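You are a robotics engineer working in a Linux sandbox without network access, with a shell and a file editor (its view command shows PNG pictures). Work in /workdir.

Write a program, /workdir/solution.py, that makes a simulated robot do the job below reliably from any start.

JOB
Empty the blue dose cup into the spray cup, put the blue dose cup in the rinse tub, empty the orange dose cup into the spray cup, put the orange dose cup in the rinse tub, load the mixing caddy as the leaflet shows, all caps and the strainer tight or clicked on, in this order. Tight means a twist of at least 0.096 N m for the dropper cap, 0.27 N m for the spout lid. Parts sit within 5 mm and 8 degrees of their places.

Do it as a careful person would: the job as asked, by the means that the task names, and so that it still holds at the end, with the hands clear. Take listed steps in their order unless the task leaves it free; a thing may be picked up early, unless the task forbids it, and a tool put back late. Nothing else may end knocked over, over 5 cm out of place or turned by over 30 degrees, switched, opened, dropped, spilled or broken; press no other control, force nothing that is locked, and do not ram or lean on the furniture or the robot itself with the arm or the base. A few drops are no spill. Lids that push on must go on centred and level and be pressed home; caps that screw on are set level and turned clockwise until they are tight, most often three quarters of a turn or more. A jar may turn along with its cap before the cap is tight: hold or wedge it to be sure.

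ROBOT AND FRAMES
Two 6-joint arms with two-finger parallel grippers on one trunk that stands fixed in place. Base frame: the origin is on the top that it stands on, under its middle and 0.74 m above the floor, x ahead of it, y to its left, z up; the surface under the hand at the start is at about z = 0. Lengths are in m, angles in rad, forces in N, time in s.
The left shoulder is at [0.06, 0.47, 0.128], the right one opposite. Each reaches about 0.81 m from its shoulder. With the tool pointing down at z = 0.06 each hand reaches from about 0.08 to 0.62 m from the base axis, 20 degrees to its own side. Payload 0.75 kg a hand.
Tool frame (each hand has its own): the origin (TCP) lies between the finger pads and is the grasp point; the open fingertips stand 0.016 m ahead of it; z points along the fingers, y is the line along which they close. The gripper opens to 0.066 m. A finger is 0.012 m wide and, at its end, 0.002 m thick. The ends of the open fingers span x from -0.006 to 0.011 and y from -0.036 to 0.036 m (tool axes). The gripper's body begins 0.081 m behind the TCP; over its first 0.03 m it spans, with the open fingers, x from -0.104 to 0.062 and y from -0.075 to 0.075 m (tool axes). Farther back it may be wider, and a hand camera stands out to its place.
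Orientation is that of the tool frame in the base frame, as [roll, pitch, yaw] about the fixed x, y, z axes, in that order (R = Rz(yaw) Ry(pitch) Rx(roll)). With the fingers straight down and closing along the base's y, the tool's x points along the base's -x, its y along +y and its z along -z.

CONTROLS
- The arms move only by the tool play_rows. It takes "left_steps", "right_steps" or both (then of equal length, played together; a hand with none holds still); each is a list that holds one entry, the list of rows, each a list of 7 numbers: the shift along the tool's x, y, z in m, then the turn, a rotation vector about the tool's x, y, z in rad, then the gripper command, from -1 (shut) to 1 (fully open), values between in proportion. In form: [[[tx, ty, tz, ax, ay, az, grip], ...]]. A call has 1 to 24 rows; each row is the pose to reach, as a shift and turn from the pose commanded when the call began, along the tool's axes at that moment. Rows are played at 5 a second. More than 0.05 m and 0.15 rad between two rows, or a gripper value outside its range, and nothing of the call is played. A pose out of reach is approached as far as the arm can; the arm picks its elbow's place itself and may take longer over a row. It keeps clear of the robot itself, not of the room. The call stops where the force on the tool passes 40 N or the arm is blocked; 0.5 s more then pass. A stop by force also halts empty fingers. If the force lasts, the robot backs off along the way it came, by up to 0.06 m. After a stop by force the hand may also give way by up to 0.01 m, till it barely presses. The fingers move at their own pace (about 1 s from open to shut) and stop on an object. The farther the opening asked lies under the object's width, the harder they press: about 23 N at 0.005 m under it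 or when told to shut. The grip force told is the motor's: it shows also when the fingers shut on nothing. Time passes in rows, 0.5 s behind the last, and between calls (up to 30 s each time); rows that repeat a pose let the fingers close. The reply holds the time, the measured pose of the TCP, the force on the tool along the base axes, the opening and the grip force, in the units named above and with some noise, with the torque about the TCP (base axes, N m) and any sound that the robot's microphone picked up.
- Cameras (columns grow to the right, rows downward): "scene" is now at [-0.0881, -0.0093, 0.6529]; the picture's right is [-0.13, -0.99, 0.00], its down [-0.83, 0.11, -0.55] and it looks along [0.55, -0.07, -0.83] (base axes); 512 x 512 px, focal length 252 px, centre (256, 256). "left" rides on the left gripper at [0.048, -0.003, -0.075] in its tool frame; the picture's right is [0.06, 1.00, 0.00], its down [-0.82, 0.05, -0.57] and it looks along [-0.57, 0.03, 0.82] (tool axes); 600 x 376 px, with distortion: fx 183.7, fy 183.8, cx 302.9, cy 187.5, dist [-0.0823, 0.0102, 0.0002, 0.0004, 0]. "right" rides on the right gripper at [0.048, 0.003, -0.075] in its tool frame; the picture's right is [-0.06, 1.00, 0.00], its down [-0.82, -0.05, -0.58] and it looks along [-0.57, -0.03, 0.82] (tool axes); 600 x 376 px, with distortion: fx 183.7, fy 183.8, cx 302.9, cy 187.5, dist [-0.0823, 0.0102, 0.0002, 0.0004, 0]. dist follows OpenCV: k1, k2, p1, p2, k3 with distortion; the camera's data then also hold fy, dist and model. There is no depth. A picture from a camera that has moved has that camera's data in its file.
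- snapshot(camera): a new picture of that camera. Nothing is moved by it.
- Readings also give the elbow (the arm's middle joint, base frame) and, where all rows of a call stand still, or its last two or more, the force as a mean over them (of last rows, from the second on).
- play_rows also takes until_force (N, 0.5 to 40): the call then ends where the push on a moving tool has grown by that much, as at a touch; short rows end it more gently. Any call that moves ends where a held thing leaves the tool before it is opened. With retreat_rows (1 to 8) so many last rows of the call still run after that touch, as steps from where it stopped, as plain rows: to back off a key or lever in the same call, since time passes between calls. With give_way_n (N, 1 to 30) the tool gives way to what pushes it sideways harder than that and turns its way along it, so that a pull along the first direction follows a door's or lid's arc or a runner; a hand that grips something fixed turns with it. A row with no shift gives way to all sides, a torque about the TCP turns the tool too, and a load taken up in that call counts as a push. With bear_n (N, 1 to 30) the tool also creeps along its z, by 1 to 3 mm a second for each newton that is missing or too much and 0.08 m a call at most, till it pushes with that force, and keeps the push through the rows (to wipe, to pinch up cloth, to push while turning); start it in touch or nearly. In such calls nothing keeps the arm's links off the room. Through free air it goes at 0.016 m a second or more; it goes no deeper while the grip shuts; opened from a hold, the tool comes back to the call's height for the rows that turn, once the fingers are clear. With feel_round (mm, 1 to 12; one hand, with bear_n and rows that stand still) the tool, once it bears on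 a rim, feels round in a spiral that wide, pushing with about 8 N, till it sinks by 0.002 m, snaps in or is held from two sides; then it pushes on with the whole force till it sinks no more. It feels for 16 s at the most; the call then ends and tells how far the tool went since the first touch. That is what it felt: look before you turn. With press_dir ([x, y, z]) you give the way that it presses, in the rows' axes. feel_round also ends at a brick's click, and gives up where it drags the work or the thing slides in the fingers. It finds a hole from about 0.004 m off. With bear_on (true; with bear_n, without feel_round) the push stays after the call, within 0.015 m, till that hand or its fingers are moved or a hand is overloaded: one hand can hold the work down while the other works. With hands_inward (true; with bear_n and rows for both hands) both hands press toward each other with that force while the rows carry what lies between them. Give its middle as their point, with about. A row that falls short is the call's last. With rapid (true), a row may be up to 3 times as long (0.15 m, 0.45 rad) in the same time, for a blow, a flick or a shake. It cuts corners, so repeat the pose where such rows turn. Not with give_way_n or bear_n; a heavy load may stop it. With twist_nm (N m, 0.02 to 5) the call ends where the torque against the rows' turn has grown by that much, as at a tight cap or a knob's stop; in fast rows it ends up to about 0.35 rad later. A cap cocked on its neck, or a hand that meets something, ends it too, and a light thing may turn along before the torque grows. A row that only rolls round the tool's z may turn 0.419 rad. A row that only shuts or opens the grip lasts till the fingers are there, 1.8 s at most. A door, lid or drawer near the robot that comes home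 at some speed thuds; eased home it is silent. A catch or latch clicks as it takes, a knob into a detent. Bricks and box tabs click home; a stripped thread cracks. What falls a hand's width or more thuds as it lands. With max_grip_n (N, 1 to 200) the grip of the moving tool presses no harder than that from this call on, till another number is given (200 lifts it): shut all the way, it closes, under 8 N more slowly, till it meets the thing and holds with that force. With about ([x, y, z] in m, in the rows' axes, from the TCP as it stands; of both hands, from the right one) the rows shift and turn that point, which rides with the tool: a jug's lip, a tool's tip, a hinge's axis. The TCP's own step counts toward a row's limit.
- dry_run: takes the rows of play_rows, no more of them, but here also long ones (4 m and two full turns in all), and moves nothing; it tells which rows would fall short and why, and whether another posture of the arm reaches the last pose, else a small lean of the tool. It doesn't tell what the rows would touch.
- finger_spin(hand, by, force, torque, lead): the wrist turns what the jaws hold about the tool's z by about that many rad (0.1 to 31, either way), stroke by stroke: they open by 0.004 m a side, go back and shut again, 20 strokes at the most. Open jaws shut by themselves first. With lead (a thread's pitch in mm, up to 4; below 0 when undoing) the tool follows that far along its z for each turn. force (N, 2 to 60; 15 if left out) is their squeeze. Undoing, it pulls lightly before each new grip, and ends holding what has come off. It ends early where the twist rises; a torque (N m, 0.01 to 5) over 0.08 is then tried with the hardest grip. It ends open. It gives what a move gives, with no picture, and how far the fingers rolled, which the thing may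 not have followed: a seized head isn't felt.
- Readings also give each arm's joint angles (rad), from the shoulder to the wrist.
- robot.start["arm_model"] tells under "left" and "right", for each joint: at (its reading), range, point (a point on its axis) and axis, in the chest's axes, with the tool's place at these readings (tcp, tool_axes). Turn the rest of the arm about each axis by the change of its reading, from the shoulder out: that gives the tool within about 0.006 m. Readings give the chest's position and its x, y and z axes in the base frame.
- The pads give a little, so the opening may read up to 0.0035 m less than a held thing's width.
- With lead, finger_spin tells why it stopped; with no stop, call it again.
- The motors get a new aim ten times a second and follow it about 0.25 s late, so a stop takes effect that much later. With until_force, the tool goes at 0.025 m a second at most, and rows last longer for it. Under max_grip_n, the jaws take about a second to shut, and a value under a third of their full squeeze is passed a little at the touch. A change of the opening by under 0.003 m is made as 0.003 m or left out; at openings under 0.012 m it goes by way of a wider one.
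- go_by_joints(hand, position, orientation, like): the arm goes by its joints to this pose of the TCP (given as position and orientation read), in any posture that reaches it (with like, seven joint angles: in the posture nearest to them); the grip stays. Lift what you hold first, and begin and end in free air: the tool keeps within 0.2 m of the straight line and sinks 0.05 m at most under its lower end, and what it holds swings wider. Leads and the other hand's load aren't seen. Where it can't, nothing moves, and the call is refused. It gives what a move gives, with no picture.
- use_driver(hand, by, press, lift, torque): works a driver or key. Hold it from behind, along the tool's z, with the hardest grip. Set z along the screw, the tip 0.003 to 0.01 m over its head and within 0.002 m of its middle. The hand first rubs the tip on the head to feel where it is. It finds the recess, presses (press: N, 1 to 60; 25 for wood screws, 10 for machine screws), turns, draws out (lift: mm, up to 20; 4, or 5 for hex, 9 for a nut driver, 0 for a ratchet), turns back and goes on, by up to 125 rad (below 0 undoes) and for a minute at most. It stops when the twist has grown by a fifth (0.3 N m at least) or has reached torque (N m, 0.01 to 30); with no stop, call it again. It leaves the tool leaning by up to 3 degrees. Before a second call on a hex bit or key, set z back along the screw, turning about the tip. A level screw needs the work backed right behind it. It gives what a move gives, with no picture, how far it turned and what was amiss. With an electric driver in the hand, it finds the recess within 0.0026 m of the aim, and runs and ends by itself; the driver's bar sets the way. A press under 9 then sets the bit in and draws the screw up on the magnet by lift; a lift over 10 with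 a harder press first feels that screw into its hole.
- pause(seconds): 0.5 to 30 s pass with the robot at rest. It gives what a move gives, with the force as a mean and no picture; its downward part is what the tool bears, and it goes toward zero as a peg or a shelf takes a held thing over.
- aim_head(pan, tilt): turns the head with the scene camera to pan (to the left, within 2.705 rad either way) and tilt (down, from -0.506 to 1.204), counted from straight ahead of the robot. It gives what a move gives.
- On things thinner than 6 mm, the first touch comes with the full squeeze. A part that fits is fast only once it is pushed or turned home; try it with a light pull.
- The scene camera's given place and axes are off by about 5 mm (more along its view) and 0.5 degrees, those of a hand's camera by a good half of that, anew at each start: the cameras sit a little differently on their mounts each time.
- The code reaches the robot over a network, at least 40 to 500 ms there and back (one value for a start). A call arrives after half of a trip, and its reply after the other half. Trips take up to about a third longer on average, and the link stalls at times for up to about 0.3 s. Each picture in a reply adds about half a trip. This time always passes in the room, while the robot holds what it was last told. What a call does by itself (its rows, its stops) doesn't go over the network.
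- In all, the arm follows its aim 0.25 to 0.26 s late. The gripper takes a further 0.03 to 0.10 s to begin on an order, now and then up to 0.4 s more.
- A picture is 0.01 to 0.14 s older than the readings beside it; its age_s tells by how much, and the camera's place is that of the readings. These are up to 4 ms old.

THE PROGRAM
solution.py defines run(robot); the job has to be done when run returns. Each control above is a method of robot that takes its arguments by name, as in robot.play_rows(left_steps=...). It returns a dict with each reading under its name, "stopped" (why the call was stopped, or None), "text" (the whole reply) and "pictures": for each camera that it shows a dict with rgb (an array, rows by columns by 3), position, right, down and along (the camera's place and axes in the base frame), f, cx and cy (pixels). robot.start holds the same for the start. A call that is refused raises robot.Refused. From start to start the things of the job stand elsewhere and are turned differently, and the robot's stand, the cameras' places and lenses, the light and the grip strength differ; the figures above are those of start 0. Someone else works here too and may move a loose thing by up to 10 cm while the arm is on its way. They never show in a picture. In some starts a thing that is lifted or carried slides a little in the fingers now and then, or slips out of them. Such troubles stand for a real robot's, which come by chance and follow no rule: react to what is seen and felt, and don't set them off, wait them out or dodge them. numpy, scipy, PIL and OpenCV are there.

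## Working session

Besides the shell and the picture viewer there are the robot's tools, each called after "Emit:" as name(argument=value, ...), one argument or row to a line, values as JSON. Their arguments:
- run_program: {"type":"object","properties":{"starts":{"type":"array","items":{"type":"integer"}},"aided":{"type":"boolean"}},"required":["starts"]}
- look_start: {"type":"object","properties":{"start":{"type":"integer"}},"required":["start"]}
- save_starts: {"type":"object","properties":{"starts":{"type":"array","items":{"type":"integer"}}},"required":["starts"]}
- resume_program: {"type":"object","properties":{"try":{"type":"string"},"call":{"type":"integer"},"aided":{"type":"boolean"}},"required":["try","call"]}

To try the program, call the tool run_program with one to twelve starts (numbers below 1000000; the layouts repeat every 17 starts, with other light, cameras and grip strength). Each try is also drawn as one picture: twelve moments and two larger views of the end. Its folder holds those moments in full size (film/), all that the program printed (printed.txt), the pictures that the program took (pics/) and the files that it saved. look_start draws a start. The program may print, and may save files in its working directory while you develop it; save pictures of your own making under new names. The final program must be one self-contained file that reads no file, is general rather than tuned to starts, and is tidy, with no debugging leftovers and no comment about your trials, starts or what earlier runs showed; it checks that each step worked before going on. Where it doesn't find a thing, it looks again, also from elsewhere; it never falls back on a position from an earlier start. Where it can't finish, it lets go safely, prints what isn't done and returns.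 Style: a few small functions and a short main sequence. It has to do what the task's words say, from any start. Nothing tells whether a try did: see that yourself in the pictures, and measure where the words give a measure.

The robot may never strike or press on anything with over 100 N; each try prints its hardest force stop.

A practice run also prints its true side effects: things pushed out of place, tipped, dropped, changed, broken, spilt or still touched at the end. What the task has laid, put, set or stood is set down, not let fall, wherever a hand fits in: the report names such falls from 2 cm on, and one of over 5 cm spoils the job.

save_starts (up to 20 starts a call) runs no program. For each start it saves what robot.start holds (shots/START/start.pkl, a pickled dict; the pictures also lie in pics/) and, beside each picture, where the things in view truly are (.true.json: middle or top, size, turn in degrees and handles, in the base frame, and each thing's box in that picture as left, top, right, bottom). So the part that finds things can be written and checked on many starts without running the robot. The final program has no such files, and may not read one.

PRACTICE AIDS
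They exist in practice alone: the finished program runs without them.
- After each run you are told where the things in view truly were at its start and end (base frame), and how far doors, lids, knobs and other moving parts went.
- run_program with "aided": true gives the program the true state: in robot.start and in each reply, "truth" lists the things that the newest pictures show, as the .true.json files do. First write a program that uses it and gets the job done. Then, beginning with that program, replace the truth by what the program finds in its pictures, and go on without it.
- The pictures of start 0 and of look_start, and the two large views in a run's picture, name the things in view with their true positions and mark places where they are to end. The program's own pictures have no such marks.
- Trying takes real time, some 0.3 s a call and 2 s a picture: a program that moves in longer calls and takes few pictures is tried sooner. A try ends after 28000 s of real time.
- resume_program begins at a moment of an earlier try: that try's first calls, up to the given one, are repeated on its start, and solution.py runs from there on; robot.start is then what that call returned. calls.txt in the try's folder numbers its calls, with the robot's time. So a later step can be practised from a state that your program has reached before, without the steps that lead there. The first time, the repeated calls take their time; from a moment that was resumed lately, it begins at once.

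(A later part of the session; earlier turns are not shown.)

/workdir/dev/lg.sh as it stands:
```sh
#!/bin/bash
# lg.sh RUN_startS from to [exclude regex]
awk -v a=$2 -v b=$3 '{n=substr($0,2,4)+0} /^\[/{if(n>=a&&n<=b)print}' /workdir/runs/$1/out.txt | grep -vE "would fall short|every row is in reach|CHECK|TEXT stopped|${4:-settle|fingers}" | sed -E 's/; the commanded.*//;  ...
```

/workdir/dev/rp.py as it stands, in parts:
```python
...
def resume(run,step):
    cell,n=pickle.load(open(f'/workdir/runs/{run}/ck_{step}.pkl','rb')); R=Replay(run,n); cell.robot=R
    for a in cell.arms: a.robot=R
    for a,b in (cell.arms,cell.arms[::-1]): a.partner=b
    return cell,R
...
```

```bash
cd /workdir/dev; export OMP_NUM_THREADS=1; cat > x5.py <<'E'
from rp import *
run=sys.argv[1]
for step in (0,1,2,3,4,5,13,14,15):
    cell,R=resume(run,step); t=cell.world['spray cup']; b=cell.world.belief; i=t.slot[6]
    print(step,'level %.1f +- %.2f'%(1000*b.mean[i],1000*b.covariance[i,i]**.5))
E
python3 x5.py 044_start59; python3 x5.py 044_start58; W=170 bash lg.sh 044_start59 718 775 | head -70; grep -n "refill" -A12 ../src/p*.py | head -60
```

```text
0 level 11.7 +- 0.13
1 level 15.7 +- 3.00
2 level 15.7 +- 3.00
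3 level 6.2 +- 3.02
4 level 6.2 +- 3.02
5 level 6.2 +- 3.02
13 level 6.8 +- 0.05
14 level 6.8 +- 0.05
15 level 13.2 +- 3.20
0 level -1.2 +- 0.11
1 level 2.8 +- 3.00
2 level 2.7 +- 0.12
3 level 6.7 +- 3.00
4 level 6.9 +- 0.10
5 level 6.7 +- 0.08
13 level 6.6 +- 0.05
14 level 6.6 +- 0.05
15 level 16.4 +- 3.47
[ 718] STEP 13 put the spray cup in the caddy real 1542
[ 718] pick spray cup hold(right,grip(w52,l-0),1)
[ 718] approach spray cup hold(right,grip(w52,l-0),1)
[ 720] look right spr_cup:96
[ 722] look right spr_cup:89
[ 727] look right rin_tub:46 spr_cup:87
[ 727] set_down spray cup seat(caddy,[ 0.253 -0.098 0.008])
[ 728] STOPPED row 5 (right hand): the held thing left the tool
[ 728] TROUBLE the right arm was stopped: row 5 (right hand): the held thing left the tool
[ 728] recover keep_load=1
[ 730] find caddy
[ 730] inspect caddy
[ 732] look right spr_cup:95(4.9,1.0)
[ 734] look right cap_red:22 spr_cup:85(0.8,1.1)
[ 734] -> 0.9356
[ 734] INSPECTED caddy 0.94 agree 0.94 rate 0.60 [-4.6 -4.1 0. ]
[ 734] find capped reducer
[ 735] inspect capped reducer
[ 737] look right 
[ 739] look right 
[ 739] -> 1.085
[ 739] INSPECTED capped reducer 1.09 agree 0.76 rate 0.42 base [-4.5 -4.3 -2.5]
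[ 740] pick spray cup hold(right,grip(w52,l-0),1)
[ 740] approach spray cup hold(right,grip(w52,l-0),1)
[ 742] look right spr_cup:92
[ 746] look right spr_cup:94
[ 752] look right spr_cup:85
[ 752] set_down spray cup seat(caddy,[ 0.253 -0.098 0.008])
[ 755] look right caddy:66 rin_tub:12 spr_cup:83
[ 761] look left spr_cup:84
[ 761] lower spray cup seat(caddy,[ 0.253 -0.098 0.008])
[ 767] -> True
[ 767] let_go spray cup caddy
[ 771] look right spr_cup:92
[ 774] STEP 14 screw the spout lid on the spray cup real 1622
[ 774] find rinse tub
[ 774] inspect rinse tub
../src/p4_world.py:186:    def refill(self, rise):
../src/p4_world.py-187-        """Supposes that a liquid in it has risen by about so much."""
../src/p4_world.py-188-        self.belief.mean[self.slot[6]] += rise
../src/p4_world.py-189-        self.belief.loosen(self.slot[6:], (3 * MM) ** 2)
../src/p4_world.py-190-
../src/p4_world.py-191-    def jostle(self):
../src/p4_world.py-192-        """A thing that was touched may have shifted and tilted, and so may what it sits in."""
../src/p4_world.py-193-        self.loosen(spread(MM, 0, 0, 0.3 * DEG) if self.name in FLATS else
../src/p4_world.py-194-                    spread(0.1 * MM, 0.7 * MM, 0.1 * DEG, 0) if self.rides else spread(0.7 * MM, 0.5 * MM, 0.8 * DEG, 0))
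../src/p4_world.py-195-        if self.base:
../src/p4_world.py-196-            self.base.jostle()
../src/p4_world.py-197-
../src/p4_world.py-198-    def twists(self):
--
../src/p4_world.py:336:        thing.refill(0)
../src/p4_world.py-337-        if thing.holder:
../src/p4_world.py-338-            thing.loosen(SLIDE_SPREAD)
../src/p4_world.py-339-        elif not thing.base:
../src/p4_world.py-340-            thing.loosen(self.resting_spread(thing, 4 * MM))
../src/p4_world.py-341-        elif thing.rides:
../src/p4_world.py-342-            thing.loosen(spread(0.3 * MM, 2 * MM, 0.7 * DEG, 0))
../src/p4_world.py-343-            self.unsettle(thing.base)
../src/p4_world.py-344-        else:
../src/p4_world.py-345-            thing.loosen(spread(3 * MM, 2 * MM, 3 * DEG, 0))
../src/p4_world.py-346-
../src/p4_world.py-347-    def floor_under(self, points, without=()):
../src/p4_world.py-348-        """Height of what a thing would stand on at these places."""
--
../src/p7_handling.py:467:    cup.refill(4 * MM)
../src/p7_handling.py-468-    tilt = tilt_of(dose.pose)
../src/p7_handling.py-469-    arm.go(path()[::-1], 0.02)
../src/p7_handling.py-470-    if tilt < 105 * DEG:
../src/p7_handling.py-471-        raise Trouble(f"the {dose.name} did not tip far enough")
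../src/p7_handling.py-472-
../src/p7_handling.py-473-
../src/p7_handling.py-474-def empty(cell, dose, cup, next_seat):
../src/p7_handling.py-475-    """Empties a dose cup into the cup, if possible with a grip that also gets it to its next seat."""
../src/p7_handling.py-476-    world = cell.world
../src/p7_handling.py-477-
../src/p7_handling.py-478-    def costs():
../src/p7_handling.py-479-        return pouring_costs(world, dose, cup) + np.minimum(grip_costs(world, dose, next_seat).min(-1), 10)
```

View /tmp/a.png

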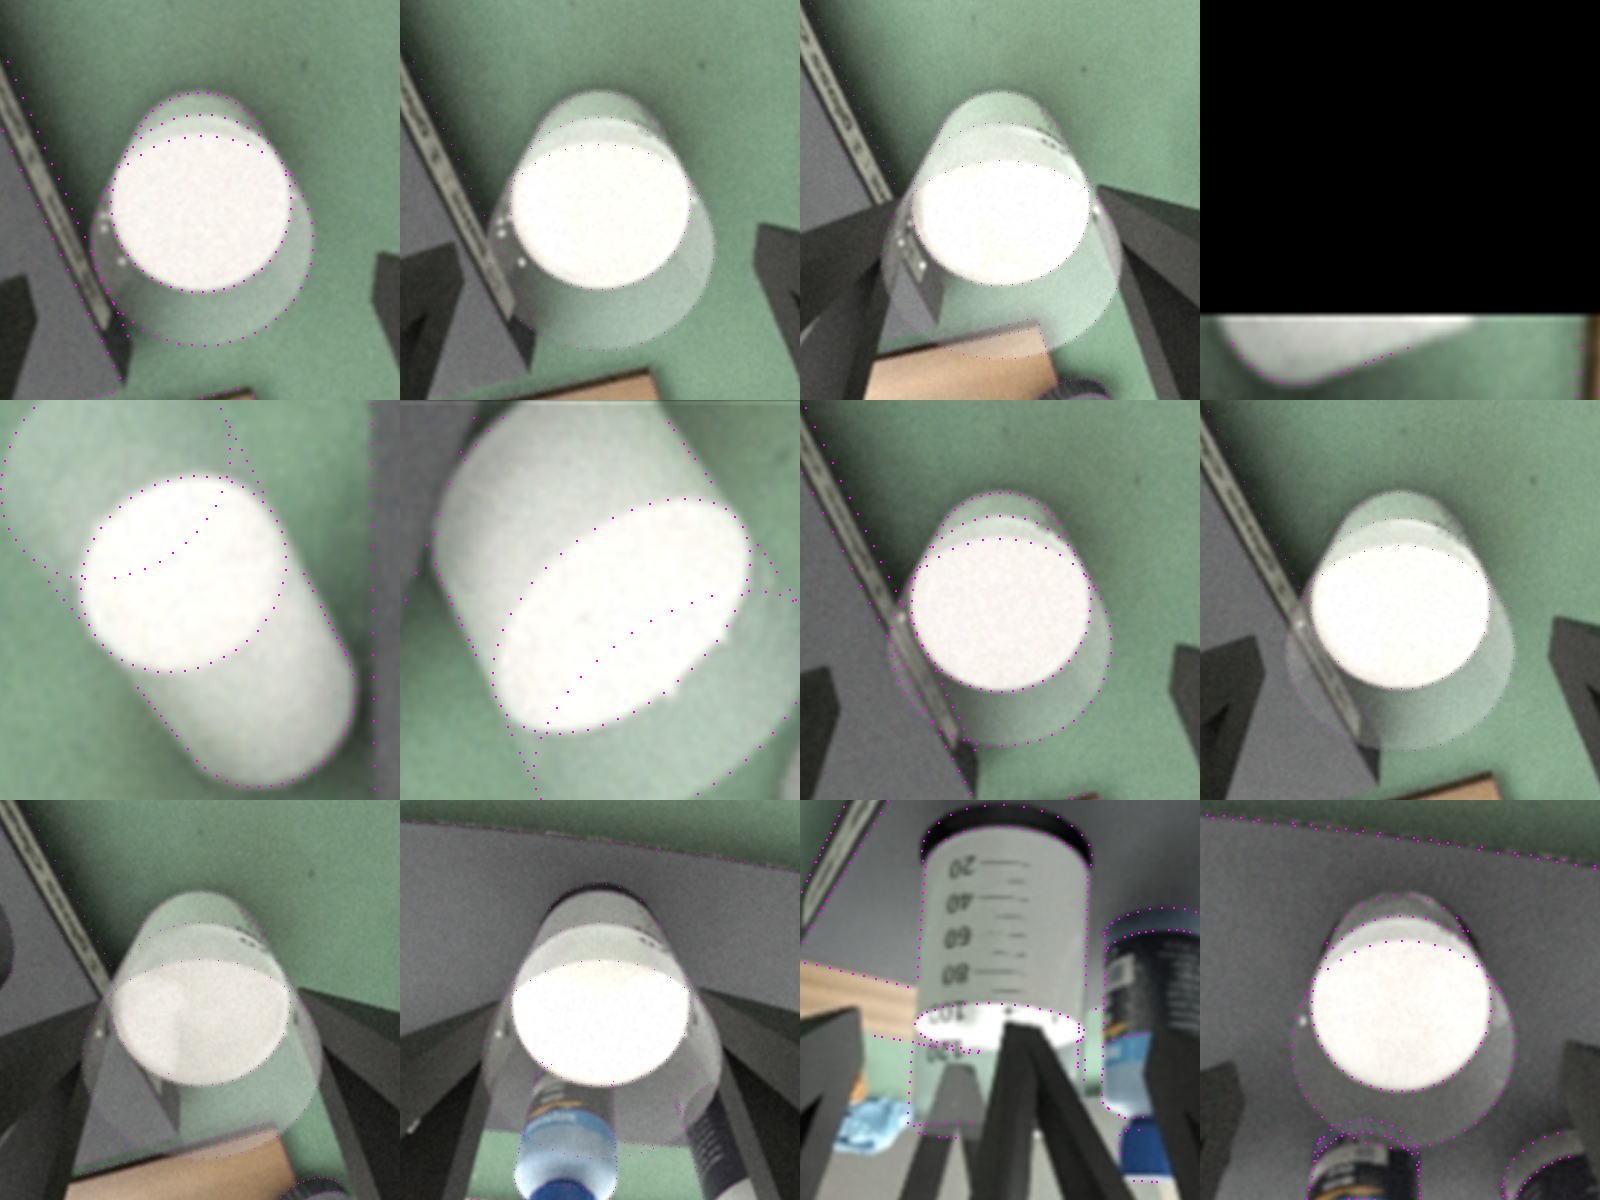

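Emit:
run_program(
  starts=[85,86,87,88,89,90,91,92,93,94,95,96],
)

```text
start 85: the program ran to its end; ended at 2443 s after 1045 calls; force stops 0; side effects: none; picture: runs/047_start85/film.png
truly, at the start (base frame, m): blue dose cup middle [0.354, 0.075, 0.03], turned -21.0 degrees; spray cup middle [0.48, 0.043, 0.045], turned 119.0 degrees; rinse tub inside top [0.322, 0.349, 0.004], turned -71.0 degrees; orange dose cup middle [0.566, 0.284, 0.022], turned -128.0 degrees; mixing caddy middle [0.336, -0.1, 0.016], turned -90.0 degrees; reducer dropper middle [0.458, -0.338, 0.082], turned 135.0 degrees; gloss dropper middle [0.333, -0.378, 0.067], turned -90.0 degrees; paint dropper middle [0.266, -0.489, 0.049], turned -98.0 degrees; dropper cap middle [0.509, -0.433, 0.01], turned 20.0 degrees; dropper cap middle [0.245, -0.295, 0.018], turned 90.0 degrees; dropper cap middle [0.475, -0.137, 0.01], turned -108.0 degrees; spout lid middle [0.194, 0.203, 0.022], turned -176.0 degrees; paint strainer middle [0.234, -0.04, 0.007], turned -22.0 degrees; dust cap middle [0.565, 0.18, 0.014], turned -24.0 degrees; cup board middle [0.336, 0.15, 0.004], turned -90.0 degrees; polishing cloth middle [0.338, -0.624, 0.017], its own corners [[0.346, -0.633, 0.001], [0.391, -0.539, 0.001], [0.364, -0.552, 0.034], [0.264, -0.756, 0.001]], 26% lying open
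truly, at the end (base frame, m): blue dose cup middle [0.357, 0.361, 0.026], turned -94.0 degrees; spray cup middle [0.296, -0.098, 0.049], turned 109.0 degrees; rinse tub inside top [0.322, 0.349, 0.004], turned -71.0 degrees; orange dose cup middle [0.29, 0.338, 0.026], turned 87.0 degrees; mixing caddy middle [0.335, -0.099, 0.016], turned -90.0 degrees; reducer dropper middle [0.374, -0.02, 0.082], turned -176.0 degrees; gloss dropper middle [0.372, -0.103, 0.067], turned -51.0 degrees; paint dropper middle [0.374, -0.179, 0.057], turned -38.0 degrees; dropper cap middle [0.374, -0.02, 0.15], turned -103.0 degrees; dropper cap middle [0.372, -0.103, 0.12], turned -79.0 degrees; dropper cap middle [0.374, -0.179, 0.099], turned 99.0 degrees; spout lid middle [0.296, -0.098, 0.097], turned -74.0 degrees; dust cap middle [0.296, -0.098, 0.114], turned -45.0 degrees; rinse tub middle [0.322, 0.349, 0.011], turned -71.0 degrees; polishing cloth middle [0.338, -0.624, 0.017], its own corners [[0.346, -0.633, 0.001], [0.391, -0.539, 0.001], [0.364, -0.552, 0.034], [0.264, -0.756, 0.001]], 26% lying open; bottle board middle [0.336, -0.34, 0.004], turned -90.0 degrees

start 86: the program ran to its end; ended at 2538 s after 1108 calls; force stops 0; side effects: none; picture: runs/047_start86/film.png
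truly, at the start (base frame, m): blue dose cup middle [0.462, 0.207, 0.022], turned 156.0 degrees; spray cup middle [0.31, 0.237, 0.049], turned 90.0 degrees; rinse tub inside top [0.25, 0.396, 0.004], turned -78.0 degrees; orange dose cup middle [0.395, 0.167, 0.03], turned -44.0 degrees; mixing caddy middle [0.288, -0.061, 0.016], turned -92.0 degrees; reducer dropper middle [0.42, -0.137, 0.074], turned 80.0 degrees; gloss dropper middle [0.283, -0.328, 0.067], turned -90.0 degrees; paint dropper middle [0.189, -0.425, 0.017], turned -169.0 degrees; dropper cap middle [0.417, -0.352, 0.015], turned -46.0 degrees; dropper cap middle [0.195, -0.245, 0.018], turned 90.0 degrees; dropper cap middle [0.408, -0.271, 0.018], turned -152.0 degrees; spout lid middle [0.102, -0.059, 0.017], turned -117.0 degrees; paint strainer middle [0.374, 0.309, 0.007], turned -61.0 degrees; dust cap middle [0.011, 0.19, 0.014], turned -40.0 degrees; polishing cloth middle [0.288, -0.574, 0.017], its own corners [[0.296, -0.583, 0.001], [0.341, -0.489, 0.001], [0.314, -0.502, 0.034], [0.214, -0.706, 0.001]], 26% lying open; cup board middle [0.286, 0.2, 0.004], turned -90.0 degrees
truly, at the end (base frame, m): blue dose cup middle [0.286, 0.403, 0.026], turned 52.0 degrees; spray cup middle [0.253, -0.061, 0.049], turned 75.0 degrees; rinse tub inside top [0.251, 0.396, 0.004], turned -78.0 degrees; orange dose cup middle [0.218, 0.39, 0.026], turned -17.0 degrees; mixing caddy middle [0.29, -0.063, 0.016], turned -92.0 degrees; reducer dropper middle [0.331, 0.016, 0.082], turned 97.0 degrees; gloss dropper middle [0.327, -0.07, 0.067], turned -67.0 degrees; paint dropper middle [0.325, -0.143, 0.057], turned -49.0 degrees; dropper cap middle [0.331, 0.016, 0.15], turned -163.0 degrees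; dropper cap middle [0.327, -0.07, 0.12], turned -91.0 degrees; dropper cap middle [0.325, -0.143, 0.099], turned 36.0 degrees; spout lid middle [0.253, -0.061, 0.097], turned -83.0 degrees; dust cap middle [0.253, -0.061, 0.114], turned -48.0 degrees; polishing cloth middle [0.288, -0.574, 0.017], its own corners [[0.296, -0.583, 0.001], [0.341, -0.489, 0.001], [0.314, -0.502, 0.034], [0.214, -0.706, 0.001]], 26% lying open; rinse tub middle [0.251, 0.396, 0.011], turned -78.0 degrees; bottle board middle [0.286, -0.29, 0.004], turned -90.0 degrees

start 87: the program ran to its end; ended at 2371 s after 1029 calls; force stops 0; side effects: none; picture: runs/047_start87/film.png
truly, at the start (base frame, m): blue dose cup middle [0.054, 0.195, 0.022], turned -156.0 degrees; spray cup middle [0.468, 0.14, 0.041], turned 172.0 degrees; rinse tub inside top [0.276, 0.488, 0.004], turned -99.0 degrees; orange dose cup middle [0.222, 0.389, 0.03], turned -73.0 degrees; mixing caddy middle [0.329, 0.049, 0.016], turned -89.0 degrees; reducer dropper middle [0.53, -0.218, 0.074], turned 100.0 degrees; gloss dropper middle [0.346, -0.229, 0.067], turned -95.0 degrees; paint dropper middle [0.149, -0.335, 0.049], turned 109.0 degrees; dropper cap middle [0.562, -0.292, 0.01], turned 20.0 degrees; dropper cap middle [0.266, -0.138, 0.018], turned 85.0 degrees; dropper cap middle [0.454, -0.036, 0.01], turned 149.0 degrees; spout lid middle [0.145, -0.001, 0.017], turned 0.0 degrees; paint strainer middle [0.489, 0.303, 0.007], turned 63.0 degrees; dust cap middle [0.362, 0.37, 0.022], turned -151.0 degrees; polishing cloth middle [0.338, -0.474, 0.017], its own corners [[0.346, -0.483, 0.001], [0.391, -0.389, 0.001], [0.364, -0.402, 0.034], [0.264, -0.606, 0.001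]], 26% lying open; cup board middle [0.336, 0.3, 0.004], turned -90.0 degrees
truly, at the end (base frame, m): blue dose cup middle [0.312, 0.482, 0.026], turned -111.0 degrees; spray cup middle [0.29, 0.047, 0.049], turned 168.0 degrees; rinse tub inside top [0.276, 0.488, 0.004], turned -99.0 degrees; orange dose cup middle [0.243, 0.493, 0.026], turned -49.0 degrees; mixing caddy middle [0.329, 0.049, 0.016], turned -89.0 degrees; reducer dropper middle [0.368, 0.131, 0.082], turned -171.0 degrees; gloss dropper middle [0.367, 0.045, 0.067], turned -67.0 degrees; paint dropper middle [0.369, -0.031, 0.057], turned 101.0 degrees; dropper cap middle [0.368, 0.131, 0.15], turned -167.0 degrees; dropper cap middle [0.367, 0.045, 0.12], turned 28.0 degrees; dropper cap middle [0.369, -0.031, 0.099], turned -17.0 degrees; spout lid middle [0.29, 0.047, 0.097], turned 25.0 degrees; dust cap middle [0.29, 0.047, 0.114], turned 165.0 degrees; polishing cloth middle [0.338, -0.474, 0.017], its own corners [[0.346, -0.483, 0.001], [0.391, -0.389, 0.001], [0.364, -0.402, 0.034], [0.264, -0.606, 0.001]], 26% lying open; rinse tub middle [0.276, 0.488, 0.011], turned -99.0 degrees; cup board middle [0.336, 0.3, 0.004], turned -90.0 degrees

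start 88: the program ran to its end; ended at 2356 s after 1078 calls; force stops 0; side effects: none; picture: runs/047_start88/film.png
truly, at the start (base frame, m): blue dose cup middle [0.155, -0.057, 0.022], turned -28.0 degrees; spray cup middle [0.407, 0.3, 0.047], turned -110.0 degrees; rinse tub inside top [0.235, 0.391, 0.004], turned -108.0 degrees; orange dose cup middle [0.375, 0.162, 0.03], turned -159.0 degrees; mixing caddy middle [0.293, -0.058, 0.016], turned -89.0 degrees; reducer dropper middle [0.436, -0.394, 0.074], turned 93.0 degrees; gloss dropper middle [0.287, -0.329, 0.067], turned -88.0 degrees; paint dropper middle [0.258, -0.417, 0.049], turned 97.0 degrees; dropper cap middle [0.367, -0.232, 0.018], turned -48.0 degrees; dropper cap middle [0.197, -0.248, 0.018], turned 92.0 degrees; dropper cap middle [0.412, -0.097, 0.01], turned -30.0 degrees; spout lid middle [0.035, 0.177, 0.017], turned -90.0 degrees; paint strainer middle [0.32, 0.25, 0.015], turned 109.0 degrees; dust cap middle [0.108, 0.166, 0.014], turned -96.0 degrees; polishing cloth middle [0.288, -0.574, 0.017], its own corners [[0.296, -0.583, 0.001], [0.341, -0.489, 0.001], [0.314, -0.502, 0.034], [0.214, -0.706, 0.001]], 26% lying open; cup board middle [0.297, 0.203, 0.004], turned -94.0 degrees
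truly, at the end (base frame, m): blue dose cup middle [0.268, 0.38, 0.026], turned -50.0 degrees; spray cup middle [0.271, -0.034, 0.049], turned -68.0 degrees; rinse tub inside top [0.235, 0.391, 0.004], turned -108.0 degrees; orange dose cup middle [0.202, 0.402, 0.026], turned 173.0 degrees; mixing caddy middle [0.309, -0.032, 0.016], turned -89.0 degrees; reducer dropper middle [0.346, 0.048, 0.082], turned 147.0 degrees; gloss dropper middle [0.346, -0.036, 0.067], turned -63.0 degrees; paint dropper middle [0.349, -0.111, 0.057], turned 127.0 degrees; dropper cap middle [0.346, 0.048, 0.15], turned 13.0 degrees; dropper cap middle [0.346, -0.036, 0.12], turned -77.0 degrees; dropper cap middle [0.349, -0.111, 0.099], turned 47.0 degrees; spout lid middle [0.271, -0.034, 0.097], turned -54.0 degrees; dust cap middle [0.271, -0.034, 0.114], turned -58.0 degrees; polishing cloth middle [0.288, -0.574, 0.017], its own corners [[0.296, -0.583, 0.001], [0.341, -0.489, 0.001], [0.314, -0.502, 0.034], [0.214, -0.706, 0.001]], 26% lying open; rinse tub middle [0.235, 0.391, 0.011], turned -108.0 degrees; bottle board middle [0.289, -0.29, 0.004], turned -88.0 degrees

start 89: the program ran to its end; ended at 3096 s after 1188 calls; force stops 0; side effects: none; picture: runs/047_start89/film.png
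truly, at the start (base frame, m): blue dose cup middle [0.256, 0.176, 0.03], turned 156.0 degrees; spray cup middle [0.458, -0.158, 0.041], turned -89.0 degrees; rinse tub inside top [0.291, 0.335, 0.004], turned -77.0 degrees; orange dose cup middle [0.41, 0.139, 0.03], turned 28.0 degrees; mixing caddy middle [0.316, -0.1, 0.016], turned -97.0 degrees; reducer dropper middle [0.457, -0.383, 0.082], turned -105.0 degrees; gloss dropper middle [0.333, -0.378, 0.067], turned -90.0 degrees; paint dropper middle [0.291, -0.454, 0.049], turned 178.0 degrees; dropper cap middle [0.424, -0.477, 0.01], turned -52.0 degrees; dropper cap middle [0.245, -0.295, 0.018], turned 90.0 degrees; dropper cap middle [0.482, -0.302, 0.013], turned -95.0 degrees; spout lid middle [0.098, 0.136, 0.017], turned 114.0 degrees; paint strainer middle [0.416, 0.07, 0.016], turned -22.0 degrees; dust cap middle [0.493, 0.211, 0.014], turned -99.0 degrees; rinse tub middle [0.291, 0.335, 0.011], turned -77.0 degrees; bottle board middle [0.336, -0.34, 0.004], turned -90.0 degrees
truly, at the end (base frame, m): blue dose cup middle [0.326, 0.342, 0.026], turned 103.0 degrees; spray cup middle [0.277, -0.096, 0.049], turned -129.0 degrees; rinse tub inside top [0.291, 0.335, 0.004], turned -77.0 degrees; orange dose cup middle [0.258, 0.325, 0.026], turned -80.0 degrees; mixing caddy middle [0.316, -0.101, 0.016], turned -97.0 degrees; reducer dropper middle [0.363, -0.027, 0.082], turned -62.0 degrees; gloss dropper middle [0.354, -0.111, 0.067], turned -55.0 degrees; paint dropper middle [0.344, -0.184, 0.057], turned -150.0 degrees; dropper cap middle [0.363, -0.027, 0.15], turned -175.0 degrees; dropper cap middle [0.354, -0.111, 0.12], turned -70.0 degrees; dropper cap middle [0.344, -0.184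, 0.099], turned -96.0 degrees; spout lid middle [0.277, -0.096, 0.097], turned 85.0 degrees; dust cap middle [0.277, -0.096, 0.114], turned 44.0 degrees; rinse tub middle [0.291, 0.335, 0.011], turned -77.0 degrees; polishing cloth middle [0.338, -0.624, 0.017], its own corners [[0.347, -0.633, 0.001], [0.392, -0.538, 0.001], [0.364, -0.552, 0.034], [0.264, -0.756, 0.001]], 26% lying open; bottle board middle [0.336, -0.34, 0.004], turned -90.0 degrees

start 90: the program ran to its end; ended at 2320 s after 1086 calls; force stops 0; side effects: none; picture: runs/047_start90/film.png
truly, at the start (base frame, m): blue dose cup middle [0.536, 0.324, 0.022], turned 68.0 degrees; spray cup middle [0.196, 0.014, 0.041], turned -21.0 degrees; rinse tub inside top [0.303, 0.438, 0.004], turned -85.0 degrees; orange dose cup middle [0.436, 0.225, 0.03], turned 19.0 degrees; mixing caddy middle [0.336, 0.0, 0.016], turned -90.0 degrees; reducer dropper middle [0.094, -0.103, 0.074], turned -43.0 degrees; gloss dropper middle [0.333, -0.278, 0.067], turned -90.0 degrees; paint dropper middle [0.104, -0.321, 0.049], turned -3.0 degrees; dropper cap middle [0.452, -0.124, 0.01], turned 53.0 degrees; dropper cap middle [0.245, -0.195, 0.018], turned 90.0 degrees; dropper cap middle [0.312, -0.206, 0.018], turned -49.0 degrees; spout lid middle [0.446, 0.303, 0.025], turned -166.0 degrees; paint strainer middle [0.182, 0.37, 0.007], turned 176.0 degrees; dust cap middle [0.337, 0.37, 0.014], turned 0.0 degrees; polishing cloth middle [0.338, -0.524, 0.017], its own corners [[0.346, -0.533, 0.001], [0.391, -0.439, 0.001], [0.364, -0.452, 0.034], [0.264, -0.656, 0.001]], 26% lying open; cup board middle [0.336, 0.25, 0.004], turned -90.0 degrees
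truly, at the end (base frame, m): blue dose cup middle [0.339, 0.442, 0.026], turned -48.0 degrees; spray cup middle [0.299, 0.001, 0.049], turned -2.0 degrees; rinse tub inside top [0.303, 0.438, 0.004], turned -85.0 degrees; orange dose cup middle [0.269, 0.437, 0.026], turned 42.0 degrees; mixing caddy middle [0.336, 0.0, 0.016], turned -90.0 degrees; reducer dropper middle [0.375, 0.081, 0.082], turned 13.0 degrees; gloss dropper middle [0.373, -0.004, 0.067], turned -62.0 degrees; paint dropper middle [0.373, -0.08, 0.057], turned -26.0 degrees; dropper cap middle [0.375, 0.081, 0.15], turned 177.0 degrees; dropper cap middle [0.373, -0.004, 0.12], turned -69.0 degrees; dropper cap middle [0.373, -0.08, 0.099], turned 102.0 degrees; spout lid middle [0.299, 0.001, 0.097], turned 157.0 degrees; dust cap middle [0.299, 0.001, 0.115], turned -4.0 degrees; polishing cloth middle [0.338, -0.524, 0.017], its own corners [[0.346, -0.533, 0.001], [0.391, -0.439, 0.001], [0.364, -0.452, 0.034], [0.264, -0.656, 0.001]], 26% lying open; rinse tub middle [0.303, 0.438, 0.011], turned -85.0 degrees; cup board middle [0.336, 0.25, 0.004], turned -90.0 degrees

start 91: the program ran to its end; ended at 2474 s after 1066 calls; force stops 0; side effects: none; picture: runs/047_start91/film.png
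truly, at the start (base frame, m): blue dose cup middle [0.492, 0.224, 0.022], turned 177.0 degrees; spray cup middle [0.252, 0.128, 0.049], turned 71.0 degrees; rinse tub inside top [0.288, 0.386, 0.004], turned -101.0 degrees; orange dose cup middle [0.466, 0.339, 0.022], turned 6.0 degrees; mixing caddy middle [0.336, -0.05, 0.016], turned -90.0 degrees; reducer dropper middle [0.568, -0.334, 0.025], turned 93.0 degrees; gloss dropper middle [0.333, -0.328, 0.067], turned -90.0 degrees; paint dropper middle [0.133, -0.346, 0.018], turned 91.0 degrees; dropper cap middle [0.381, -0.267, 0.018], turned 168.0 degrees; dropper cap middle [0.245, -0.245, 0.018], turned 90.0 degrees; dropper cap middle [0.465, -0.094, 0.01], turned -177.0 degrees; spout lid middle [0.153, 0.199, 0.021], turned -4.0 degrees; paint strainer middle [0.26, 0.276, 0.015], turned -112.0 degrees; dust cap middle [0.304, 0.28, 0.022], turned -84.0 degrees; polishing cloth middle [0.338, -0.574, 0.017], its own corners [[0.346, -0.583, 0.001], [0.391, -0.489, 0.001], [0.364, -0.502, 0.034], [0.264, -0.706, 0.001]], 26% lying open; cup board middle [0.307, 0.204, 0.004], turned -95.0 degrees
truly, at the end (base frame, m): blue dose cup middle [0.324, 0.379, 0.026], turned 69.0 degrees; spray cup middle [0.299, -0.05, 0.049], turned 76.0 degrees; rinse tub inside top [0.288, 0.386, 0.004], turned -101.0 degrees; orange dose cup middle [0.255, 0.393, 0.026], turned 71.0 degrees; mixing caddy middle [0.336, -0.05, 0.016], turned -90.0 degrees; reducer dropper middle [0.373, 0.031, 0.082], turned -88.0 degrees; gloss dropper middle [0.373, -0.055, 0.067], turned -65.0 degrees; paint dropper middle [0.375, -0.129, 0.057], turned 95.0 degrees; dropper cap middle [0.373, 0.031, 0.15], turned 155.0 degrees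; dropper cap middle [0.373, -0.055, 0.12], turned -87.0 degrees; dropper cap middle [0.375, -0.129, 0.099], turned -50.0 degrees; spout lid middle [0.299, -0.05, 0.097], turned -76.0 degrees; dust cap middle [0.299, -0.05, 0.114], turned -129.0 degrees; rinse tub middle [0.288, 0.386, 0.011], turned -101.0 degrees; polishing cloth middle [0.338, -0.574, 0.017], its own corners [[0.346, -0.583, 0.001], [0.391, -0.489, 0.001], [0.364, -0.502, 0.034], [0.264, -0.706, 0.001]], 26% lying open; bottle board middle [0.336, -0.29, 0.004], turned -90.0 degrees

start 92: the program ran to its end; ended at 2487 s after 1075 calls; force stops 0; side effects: none; picture: runs/047_start92/film.png
truly, at the start (base frame, m): blue dose cup middle [0.383, 0.274, 0.03], turned -16.0 degrees; spray cup middle [0.287, 0.316, 0.049], turned -54.0 degrees; rinse tub inside top [0.309, 0.422, 0.004], turned -86.0 degrees; orange dose cup middle [0.078, 0.328, 0.022], turned -22.0 degrees; mixing caddy middle [0.336, 0.0, 0.016], turned -90.0 degrees; reducer dropper middle [0.465, -0.134, 0.074], turned 28.0 degrees; gloss dropper middle [0.333, -0.278, 0.067], turned -90.0 degrees; paint dropper middle [0.283, -0.38, 0.049], turned 37.0 degrees; dropper cap middle [0.472, 0.059, 0.01], turned 53.0 degrees; dropper cap middle [0.245, -0.195, 0.018], turned 90.0 degrees; dropper cap middle [0.164, -0.152, 0.01], turned 158.0 degrees; spout lid middle [0.049, 0.167, 0.017], turned 6.0 degrees; paint strainer middle [0.483, 0.243, 0.007], turned -94.0 degrees; dust cap middle [0.19, 0.097, 0.014], turned 159.0 degrees; polishing cloth middle [0.338, -0.524, 0.017], its own corners [[0.346, -0.533, 0.001], [0.391, -0.439, 0.001], [0.364, -0.452, 0.034], [0.264, -0.656, 0.001]],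 26% lying open; rinse tub middle [0.309, 0.422, 0.011], turned -86.0 degrees
truly, at the end (base frame, m): blue dose cup middle [0.344, 0.426, 0.026], turned -30.0 degrees; spray cup middle [0.297, 0.0, 0.049], turned -74.0 degrees; rinse tub inside top [0.309, 0.422, 0.004], turned -86.0 degrees; orange dose cup middle [0.274, 0.42, 0.026], turned 55.0 degrees; mixing caddy middle [0.336, -0.002, 0.016], turned -90.0 degrees; reducer dropper middle [0.374, 0.078, 0.082], turned 45.0 degrees; gloss dropper middle [0.373, -0.006, 0.067], turned -74.0 degrees; paint dropper middle [0.375, -0.083, 0.057], turned 66.0 degrees; dropper cap middle [0.374, 0.078, 0.15], turned -126.0 degrees; dropper cap middle [0.373, -0.006, 0.12], turned -121.0 degrees; dropper cap middle [0.375, -0.083, 0.099], turned -43.0 degrees; spout lid middle [0.297, 0.0, 0.097], turned 42.0 degrees; dust cap middle [0.297, 0.0, 0.114], turned -175.0 degrees; polishing cloth middle [0.338, -0.524, 0.017], its own corners [[0.346, -0.533, 0.001], [0.391, -0.439, 0.001], [0.364, -0.452, 0.034], [0.264, -0.656, 0.001]], 26% lying open; rinse tub middle [0.309, 0.422, 0.011], turned -86.0 degrees; cup board middle [0.336, 0.25, 0.004], turned -90.0 degrees

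start 93: the program ran to its end; ended at 2283 s after 1008 calls; force stops 0; side effects: none; picture: runs/047_start93/film.png
truly, at the start (base frame, m): blue dose cup middle [0.531, 0.206, 0.022], turned -82.0 degrees; spray cup middle [0.155, -0.042, 0.041], turned -68.0 degrees; rinse tub inside top [0.275, 0.308, 0.004], turned -91.0 degrees; orange dose cup middle [0.077, 0.126, 0.022], turned 84.0 degrees; mixing caddy middle [0.286, -0.1, 0.016], turned -90.0 degrees; reducer dropper middle [0.425, -0.068, 0.074], turned 111.0 degrees; gloss dropper middle [0.283, -0.378, 0.067], turned -90.0 degrees; paint dropper middle [0.185, -0.474, 0.049], turned 2.0 degrees; dropper cap middle [0.503, -0.362, 0.01], turned 11.0 degrees; dropper cap middle [0.195, -0.295, 0.018], turned 90.0 degrees; dropper cap middle [0.428, 0.019, 0.01], turned 162.0 degrees; spout lid middle [0.156, 0.145, 0.024], turned 100.0 degrees; paint strainer middle [0.384, 0.069, 0.015], turned 143.0 degrees; dust cap middle [0.307, 0.202, 0.022], turned -26.0 degrees; cup board middle [0.286, 0.15, 0.004], turned -90.0 degrees; polishing cloth middle [0.288, -0.624, 0.017], its own corners [[0.296, -0.633, 0.001], [0.341, -0.539, 0.001], [0.314, -0.552, 0.034], [0.214, -0.756, 0.001]], 26% lying open
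truly, at the end (base frame, m): blue dose cup middle [0.313, 0.309, 0.026], turned 154.0 degrees; spray cup middle [0.25, -0.098, 0.049], turned -130.0 degrees; rinse tub inside top [0.275, 0.308, 0.004], turned -91.0 degrees; orange dose cup middle [0.242, 0.31, 0.026], turned 73.0 degrees; mixing caddy middle [0.286, -0.1, 0.016], turned -90.0 degrees; reducer dropper middle [0.323, -0.021, 0.082], turned 122.0 degrees; gloss dropper middle [0.323, -0.105, 0.067], turned -57.0 degrees; paint dropper middle [0.325, -0.18, 0.057], turned 10.0 degrees; dropper cap middle [0.323, -0.021, 0.15], turned 154.0 degrees; dropper cap middle [0.323, -0.105, 0.12], turned -81.0 degrees; dropper cap middle [0.325, -0.18, 0.099], turned -15.0 degrees; spout lid middle [0.25, -0.098, 0.097], turned -153.0 degrees; dust cap middle [0.25, -0.098, 0.114], turned 176.0 degrees; polishing cloth middle [0.288, -0.624, 0.017], its own corners [[0.296, -0.633, 0.001], [0.341, -0.539, 0.001], [0.314, -0.552, 0.034], [0.214, -0.756, 0.001]], 26% lying open; bottle board middle [0.286, -0.34, 0.004], turned -90.0 degrees; rinse tub middle [0.275, 0.308, 0.011], turned -91.0 degrees

start 94: the program ran to its end; ended at 2275 s after 977 calls; force stops 0; side effects: none; picture: runs/047_start94/film.png
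truly, at the start (base frame, m): blue dose cup middle [0.59, 0.233, 0.022], turned -22.0 degrees; spray cup middle [0.306, 0.196, 0.049], turned -55.0 degrees; rinse tub inside top [0.332, 0.443, 0.004], turned -85.0 degrees; orange dose cup middle [0.333, 0.334, 0.03], turned -120.0 degrees; mixing caddy middle [0.326, -0.002, 0.016], turned -88.0 degrees; reducer dropper middle [0.13, -0.168, 0.074], turned -170.0 degrees; gloss dropper middle [0.333, -0.278, 0.067], turned -90.0 degrees; paint dropper middle [0.235, -0.345, 0.049], turned 10.0 degrees; dropper cap middle [0.206, 0.093, 0.01], turned -84.0 degrees; dropper cap middle [0.245, -0.195, 0.018], turned 90.0 degrees; dropper cap middle [0.441, -0.151, 0.014], turned -153.0 degrees; spout lid middle [0.405, 0.206, 0.025], turned -70.0 degrees; paint strainer middle [0.215, 0.252, 0.015], turned 1.0 degrees; dust cap middle [0.449, 0.033, 0.014], turned -54.0 degrees; polishing cloth middle [0.338, -0.524, 0.017], its own corners [[0.346, -0.533, 0.001], [0.391, -0.439, 0.001], [0.364, -0.452, 0.034], [0.264, -0.656, 0.001]], 26% lying open; cup board middle [0.329, 0.246, 0.004], turned -89.0 degrees
truly, at the end (base frame, m): blue dose cup middle [0.368, 0.446, 0.026], turned -124.0 degrees; spray cup middle [0.29, -0.006, 0.049], turned -73.0 degrees; rinse tub inside top [0.332, 0.443, 0.004], turned -85.0 degrees; orange dose cup middle [0.298, 0.44, 0.026], turned -87.0 degrees; mixing caddy middle [0.327, -0.004, 0.016], turned -88.0 degrees; reducer dropper middle [0.363, 0.077, 0.082], turned 178.0 degrees; gloss dropper middle [0.364, -0.008, 0.067], turned -59.0 degrees; paint dropper middle [0.368, -0.084, 0.057], turned 26.0 degrees; dropper cap middle [0.363, 0.077, 0.15], turned 90.0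 degrees; dropper cap middle [0.364, -0.008, 0.12], turned -130.0 degrees; dropper cap middle [0.368, -0.084, 0.099], turned -7.0 degrees; spout lid middle [0.29, -0.006, 0.097], turned -95.0 degrees; dust cap middle [0.29, -0.006, 0.114], turned 8.0 degrees; polishing cloth middle [0.338, -0.524, 0.017], its own corners [[0.346, -0.533, 0.001], [0.391, -0.439, 0.001], [0.364, -0.452, 0.034], [0.264, -0.656, 0.001]], 26% lying open; rinse tub middle [0.332, 0.443, 0.011], turned -85.0 degrees; cup board middle [0.329, 0.247, 0.004], turned -89.0 degrees

start 95: the program ran to its end; ended at 2598 s after 977 calls; force stops 0; side effects: none; picture: runs/047_start95/film.png
truly, at the start (base frame, m): blue dose cup middle [0.439, 0.059, 0.022], turned -101.0 degrees; spray cup middle [0.243, 0.152, 0.049], turned 12.0 degrees; rinse tub inside top [0.264, 0.374, 0.004], turned -92.0 degrees; orange dose cup middle [0.109, 0.166, 0.022], turned 114.0 degrees; mixing caddy middle [0.297, -0.037, 0.016], turned -88.0 degrees; reducer dropper middle [0.368, -0.299, 0.082], turned 57.0 degrees; gloss dropper middle [0.297, -0.327, 0.067], turned -94.0 degrees; paint dropper middle [0.065, -0.313, 0.049], turned 170.0 degrees; dropper cap middle [0.206, -0.303, 0.018], turned 31.0 degrees; dropper cap middle [0.215, -0.238, 0.018], turned 86.0 degrees; dropper cap middle [0.455, 0.005, 0.01], turned -14.0 degrees; spout lid middle [0.138, 0.053, 0.017], turned 76.0 degrees; paint strainer middle [0.297, 0.281, 0.015], turned 4.0 degrees; dust cap middle [0.133, 0.234, 0.018], turned -65.0 degrees; polishing cloth middle [0.288, -0.574, 0.017], its own corners [[0.296, -0.583, 0.001], [0.341, -0.489, 0.001], [0.314, -0.502, 0.034], [0.214, -0.706, 0.001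]], 26% lying open; cup board middle [0.275, 0.21, 0.004], turned -85.0 degrees
truly, at the end (base frame, m): blue dose cup middle [0.3, 0.373, 0.026], turned 126.0 degrees; spray cup middle [0.258, -0.039, 0.049], turned 46.0 degrees; rinse tub inside top [0.264, 0.374, 0.004], turned -92.0 degrees; orange dose cup middle [0.229, 0.376, 0.026], turned 173.0 degrees; mixing caddy middle [0.297, -0.038, 0.016], turned -88.0 degrees; reducer dropper middle [0.332, 0.043, 0.082], turned 95.0 degrees; gloss dropper middle [0.335, -0.041, 0.067], turned -62.0 degrees; paint dropper middle [0.338, -0.117, 0.057], turned 135.0 degrees; dropper cap middle [0.332, 0.043, 0.15], turned -50.0 degrees; dropper cap middle [0.335, -0.041, 0.12], turned -87.0 degrees; dropper cap middle [0.338, -0.117, 0.099], turned -140.0 degrees; spout lid middle [0.258, -0.039, 0.097], turned 69.0 degrees; dust cap middle [0.258, -0.039, 0.114], turned 36.0 degrees; polishing cloth middle [0.288, -0.574, 0.017], its own corners [[0.296, -0.583, 0.001], [0.341, -0.489, 0.001], [0.314, -0.502, 0.034], [0.214, -0.706, 0.001]], 26% lying open; rinse tub middle [0.264, 0.374, 0.011], turned -92.0 degrees; bottle board middle [0.303, -0.289, 0.004], turned -94.0 degrees

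start 96: the program ran to its end; ended at 2117 s after 957 calls; force stops 0; side effects: none; picture: runs/047_start96/film.png
truly, at the start (base frame, m): blue dose cup middle [0.443, 0.248, 0.03], turned 162.0 degrees; spray cup middle [0.535, 0.338, 0.041], turned -111.0 degrees; rinse tub inside top [0.28, 0.426, 0.004], turned -78.0 degrees; orange dose cup middle [0.152, 0.289, 0.022], turned 1.0 degrees; mixing caddy middle [0.34, -0.008, 0.016], turned -90.0 degrees; reducer dropper middle [0.451, -0.307, 0.082], turned 175.0 degrees; gloss dropper middle [0.329, -0.282, 0.067], turned -90.0 degrees; paint dropper middle [0.268, -0.343, 0.049], turned -97.0 degrees; dropper cap middle [0.463, -0.212, 0.015], turned 29.0 degrees; dropper cap middle [0.241, -0.199, 0.018], turned 90.0 degrees; dropper cap middle [0.392, -0.177, 0.018], turned -91.0 degrees; spout lid middle [0.274, 0.23, 0.025], turned 145.0 degrees; paint strainer middle [0.164, 0.218, 0.007], turned 154.0 degrees; dust cap middle [0.188, 0.067, 0.014], turned -157.0 degrees; polishing cloth middle [0.338, -0.524, 0.017], its own corners [[0.346, -0.533, 0.001], [0.391, -0.439, 0.001], [0.364, -0.452, 0.034], [0.264, -0.656, 0.001]], 26% lying open; rinse tub middle [0.28, 0.426, 0.011], turned -78.0 degrees
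truly, at the end (base frame, m): blue dose cup middle [0.314, 0.433, 0.026], turned -89.0 degrees; spray cup middle [0.306, -0.01, 0.049], turned -133.0 degrees; rinse tub inside top [0.28, 0.425, 0.004], turned -78.0 degrees; orange dose cup middle [0.245, 0.418, 0.026], turned 79.0 degrees; mixing caddy middle [0.342, -0.01, 0.016], turned -90.0 degrees; reducer dropper middle [0.381, 0.072, 0.082], turned -147.0 degrees; gloss dropper middle [0.38, -0.014, 0.067], turned -67.0 degrees; paint dropper middle [0.381, -0.09, 0.057], turned -79.0 degrees; dropper cap middle [0.381, 0.072, 0.15], turned -112.0 degrees; dropper cap middle [0.38, -0.014, 0.12], turned -118.0 degrees; dropper cap middle [0.381, -0.09, 0.099], turned 104.0 degrees; spout lid middle [0.306, -0.01, 0.097], turned 172.0 degrees; dust cap middle [0.306, -0.01, 0.114], turned -174.0 degrees; polishing cloth middle [0.338, -0.524, 0.017], its own corners [[0.346, -0.533, 0.001], [0.391, -0.439, 0.001], [0.364, -0.452, 0.034], [0.264, -0.656, 0.001]], 26% lying open; rinse tub middle [0.28, 0.425, 0.011], turned -78.0 degrees; cup board middle [0.324, 0.257, 0.004], turned -90.0 degrees
```

```bash
cd /workdir/runs; for s in 85 86 87 88 89 90 91 92 93 94 95 96; do echo "== $s: $(wc -c < 047_start$s/printed.txt) $(cat 047_start$s/printed.txt | head -3)"; done; ls 047_start90; head -20 047_start90/calls.txt | cut -c1-220; tail -70 047_start90/calls.txt | cut -c1-200
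```

```text
== 85: 0 
== 86: 0 
== 87: 0 
== 88: 0 
== 89: 0 
== 90: 0 
== 91: 0 
== 92: 0 
== 93: 0 
== 94: 0 
== 95: 0 
== 96: 0 
calls.txt
film
film.png
pics
printed.txt
solution.py
1 0.8 s go_by_joints
2 3.8 s play_rows
3 4.6 s go_by_joints
4 6.0 s play_rows
5 6.1 s snapshot
6 11.2 s play_rows
7 11.3 s snapshot
8 17.1 s play_rows
9 17.2 s snapshot
10 23.2 s play_rows
11 26.2 s play_rows
12 26.3 s snapshot
13 32.1 s play_rows
14 34.7 s play_rows
15 34.8 s snapshot
16 39.5 s play_rows
17 39.5 s snapshot
18 45.2 s play_rows
19 45.3 s snapshot
20 50.1 s play_rows
1017 2153.7 s play_rows
1018 2153.8 s snapshot
1019 2156.6 s play_rows
1020 2158.2 s play_rows
1021 2159.8 s play_rows
1022 2159.9 s snapshot
1023 2165.9 s play_rows
1024 2171.3 s play_rows
1025 2172.1 s play_rows
1026 2172.2 s snapshot
1027 2174.6 s play_rows
1028 2175.9 s play_rows
1029 2177.3 s play_rows
1030 2181.7 s play_rows
1031 2181.7 s snapshot
1032 2184.4 s play_rows
1033 2185.8 s play_rows
1034 2187.2 s play_rows
1035 2188.7 s play_rows
1036 2190.1 s play_rows
1037 2191.9 s play_rows
1038 2193.7 s play_rows
1039 2195.3 s play_rows
1040 2196.7 s play_rows
1041 2198.3 s play_rows
1042 2200.3 s play_rows
1043 2200.4 s snapshot
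1044 2204.9 s play_rows
1045 2210.5 s play_rows
1046 2212.9 s play_rows
1047 2218.4 s play_rows
1048 2218.5 s snapshot
1049 2220.6 s play_rows
1050 2222.4 s play_rows
1051 2223.8 s play_rows
1052 2225.4 s play_rows
1053 2227.8 s play_rows
1054 2233.1 s play_rows
1055 2236.6 s play_rows
1056 2236.7 s snapshot
1057 2241.4 s play_rows
1058 2241.4 s snapshot
1059 2249.5 s play_rows
1060 2253.6 s play_rows
1061 2253.7 s snapshot
1062 2258.3 s play_rows
1063 2258.4 s snapshot
1064 2264.4 s play_rows
1065 2265.4 s play_rows
1066 2269.1 s play_rows
1067 2269.2 s snapshot
1068 2273.7 s play_rows
1069 2273.8 s snapshot
1070 2279.3 s play_rows
1071 2283.2 s play_rows
1072 2283.3 s snapshot
1073 2288.1 s play_rows
1074 2288.2 s snapshot
1075 2294.6 s play_rows
1076 2295.4 s play_rows
1077 2298.3 s play_rows
1078 2298.3 s snapshot
1079 2302.8 s play_rows
1080 2302.9 s snapshot
1081 2307.7 s play_rows
1082 2310.4 s play_rows
1083 2310.5 s snapshot
1084 2315.2 s play_rows
1085 2315.3 s snapshot
1086 2320.3 s play_rows
```

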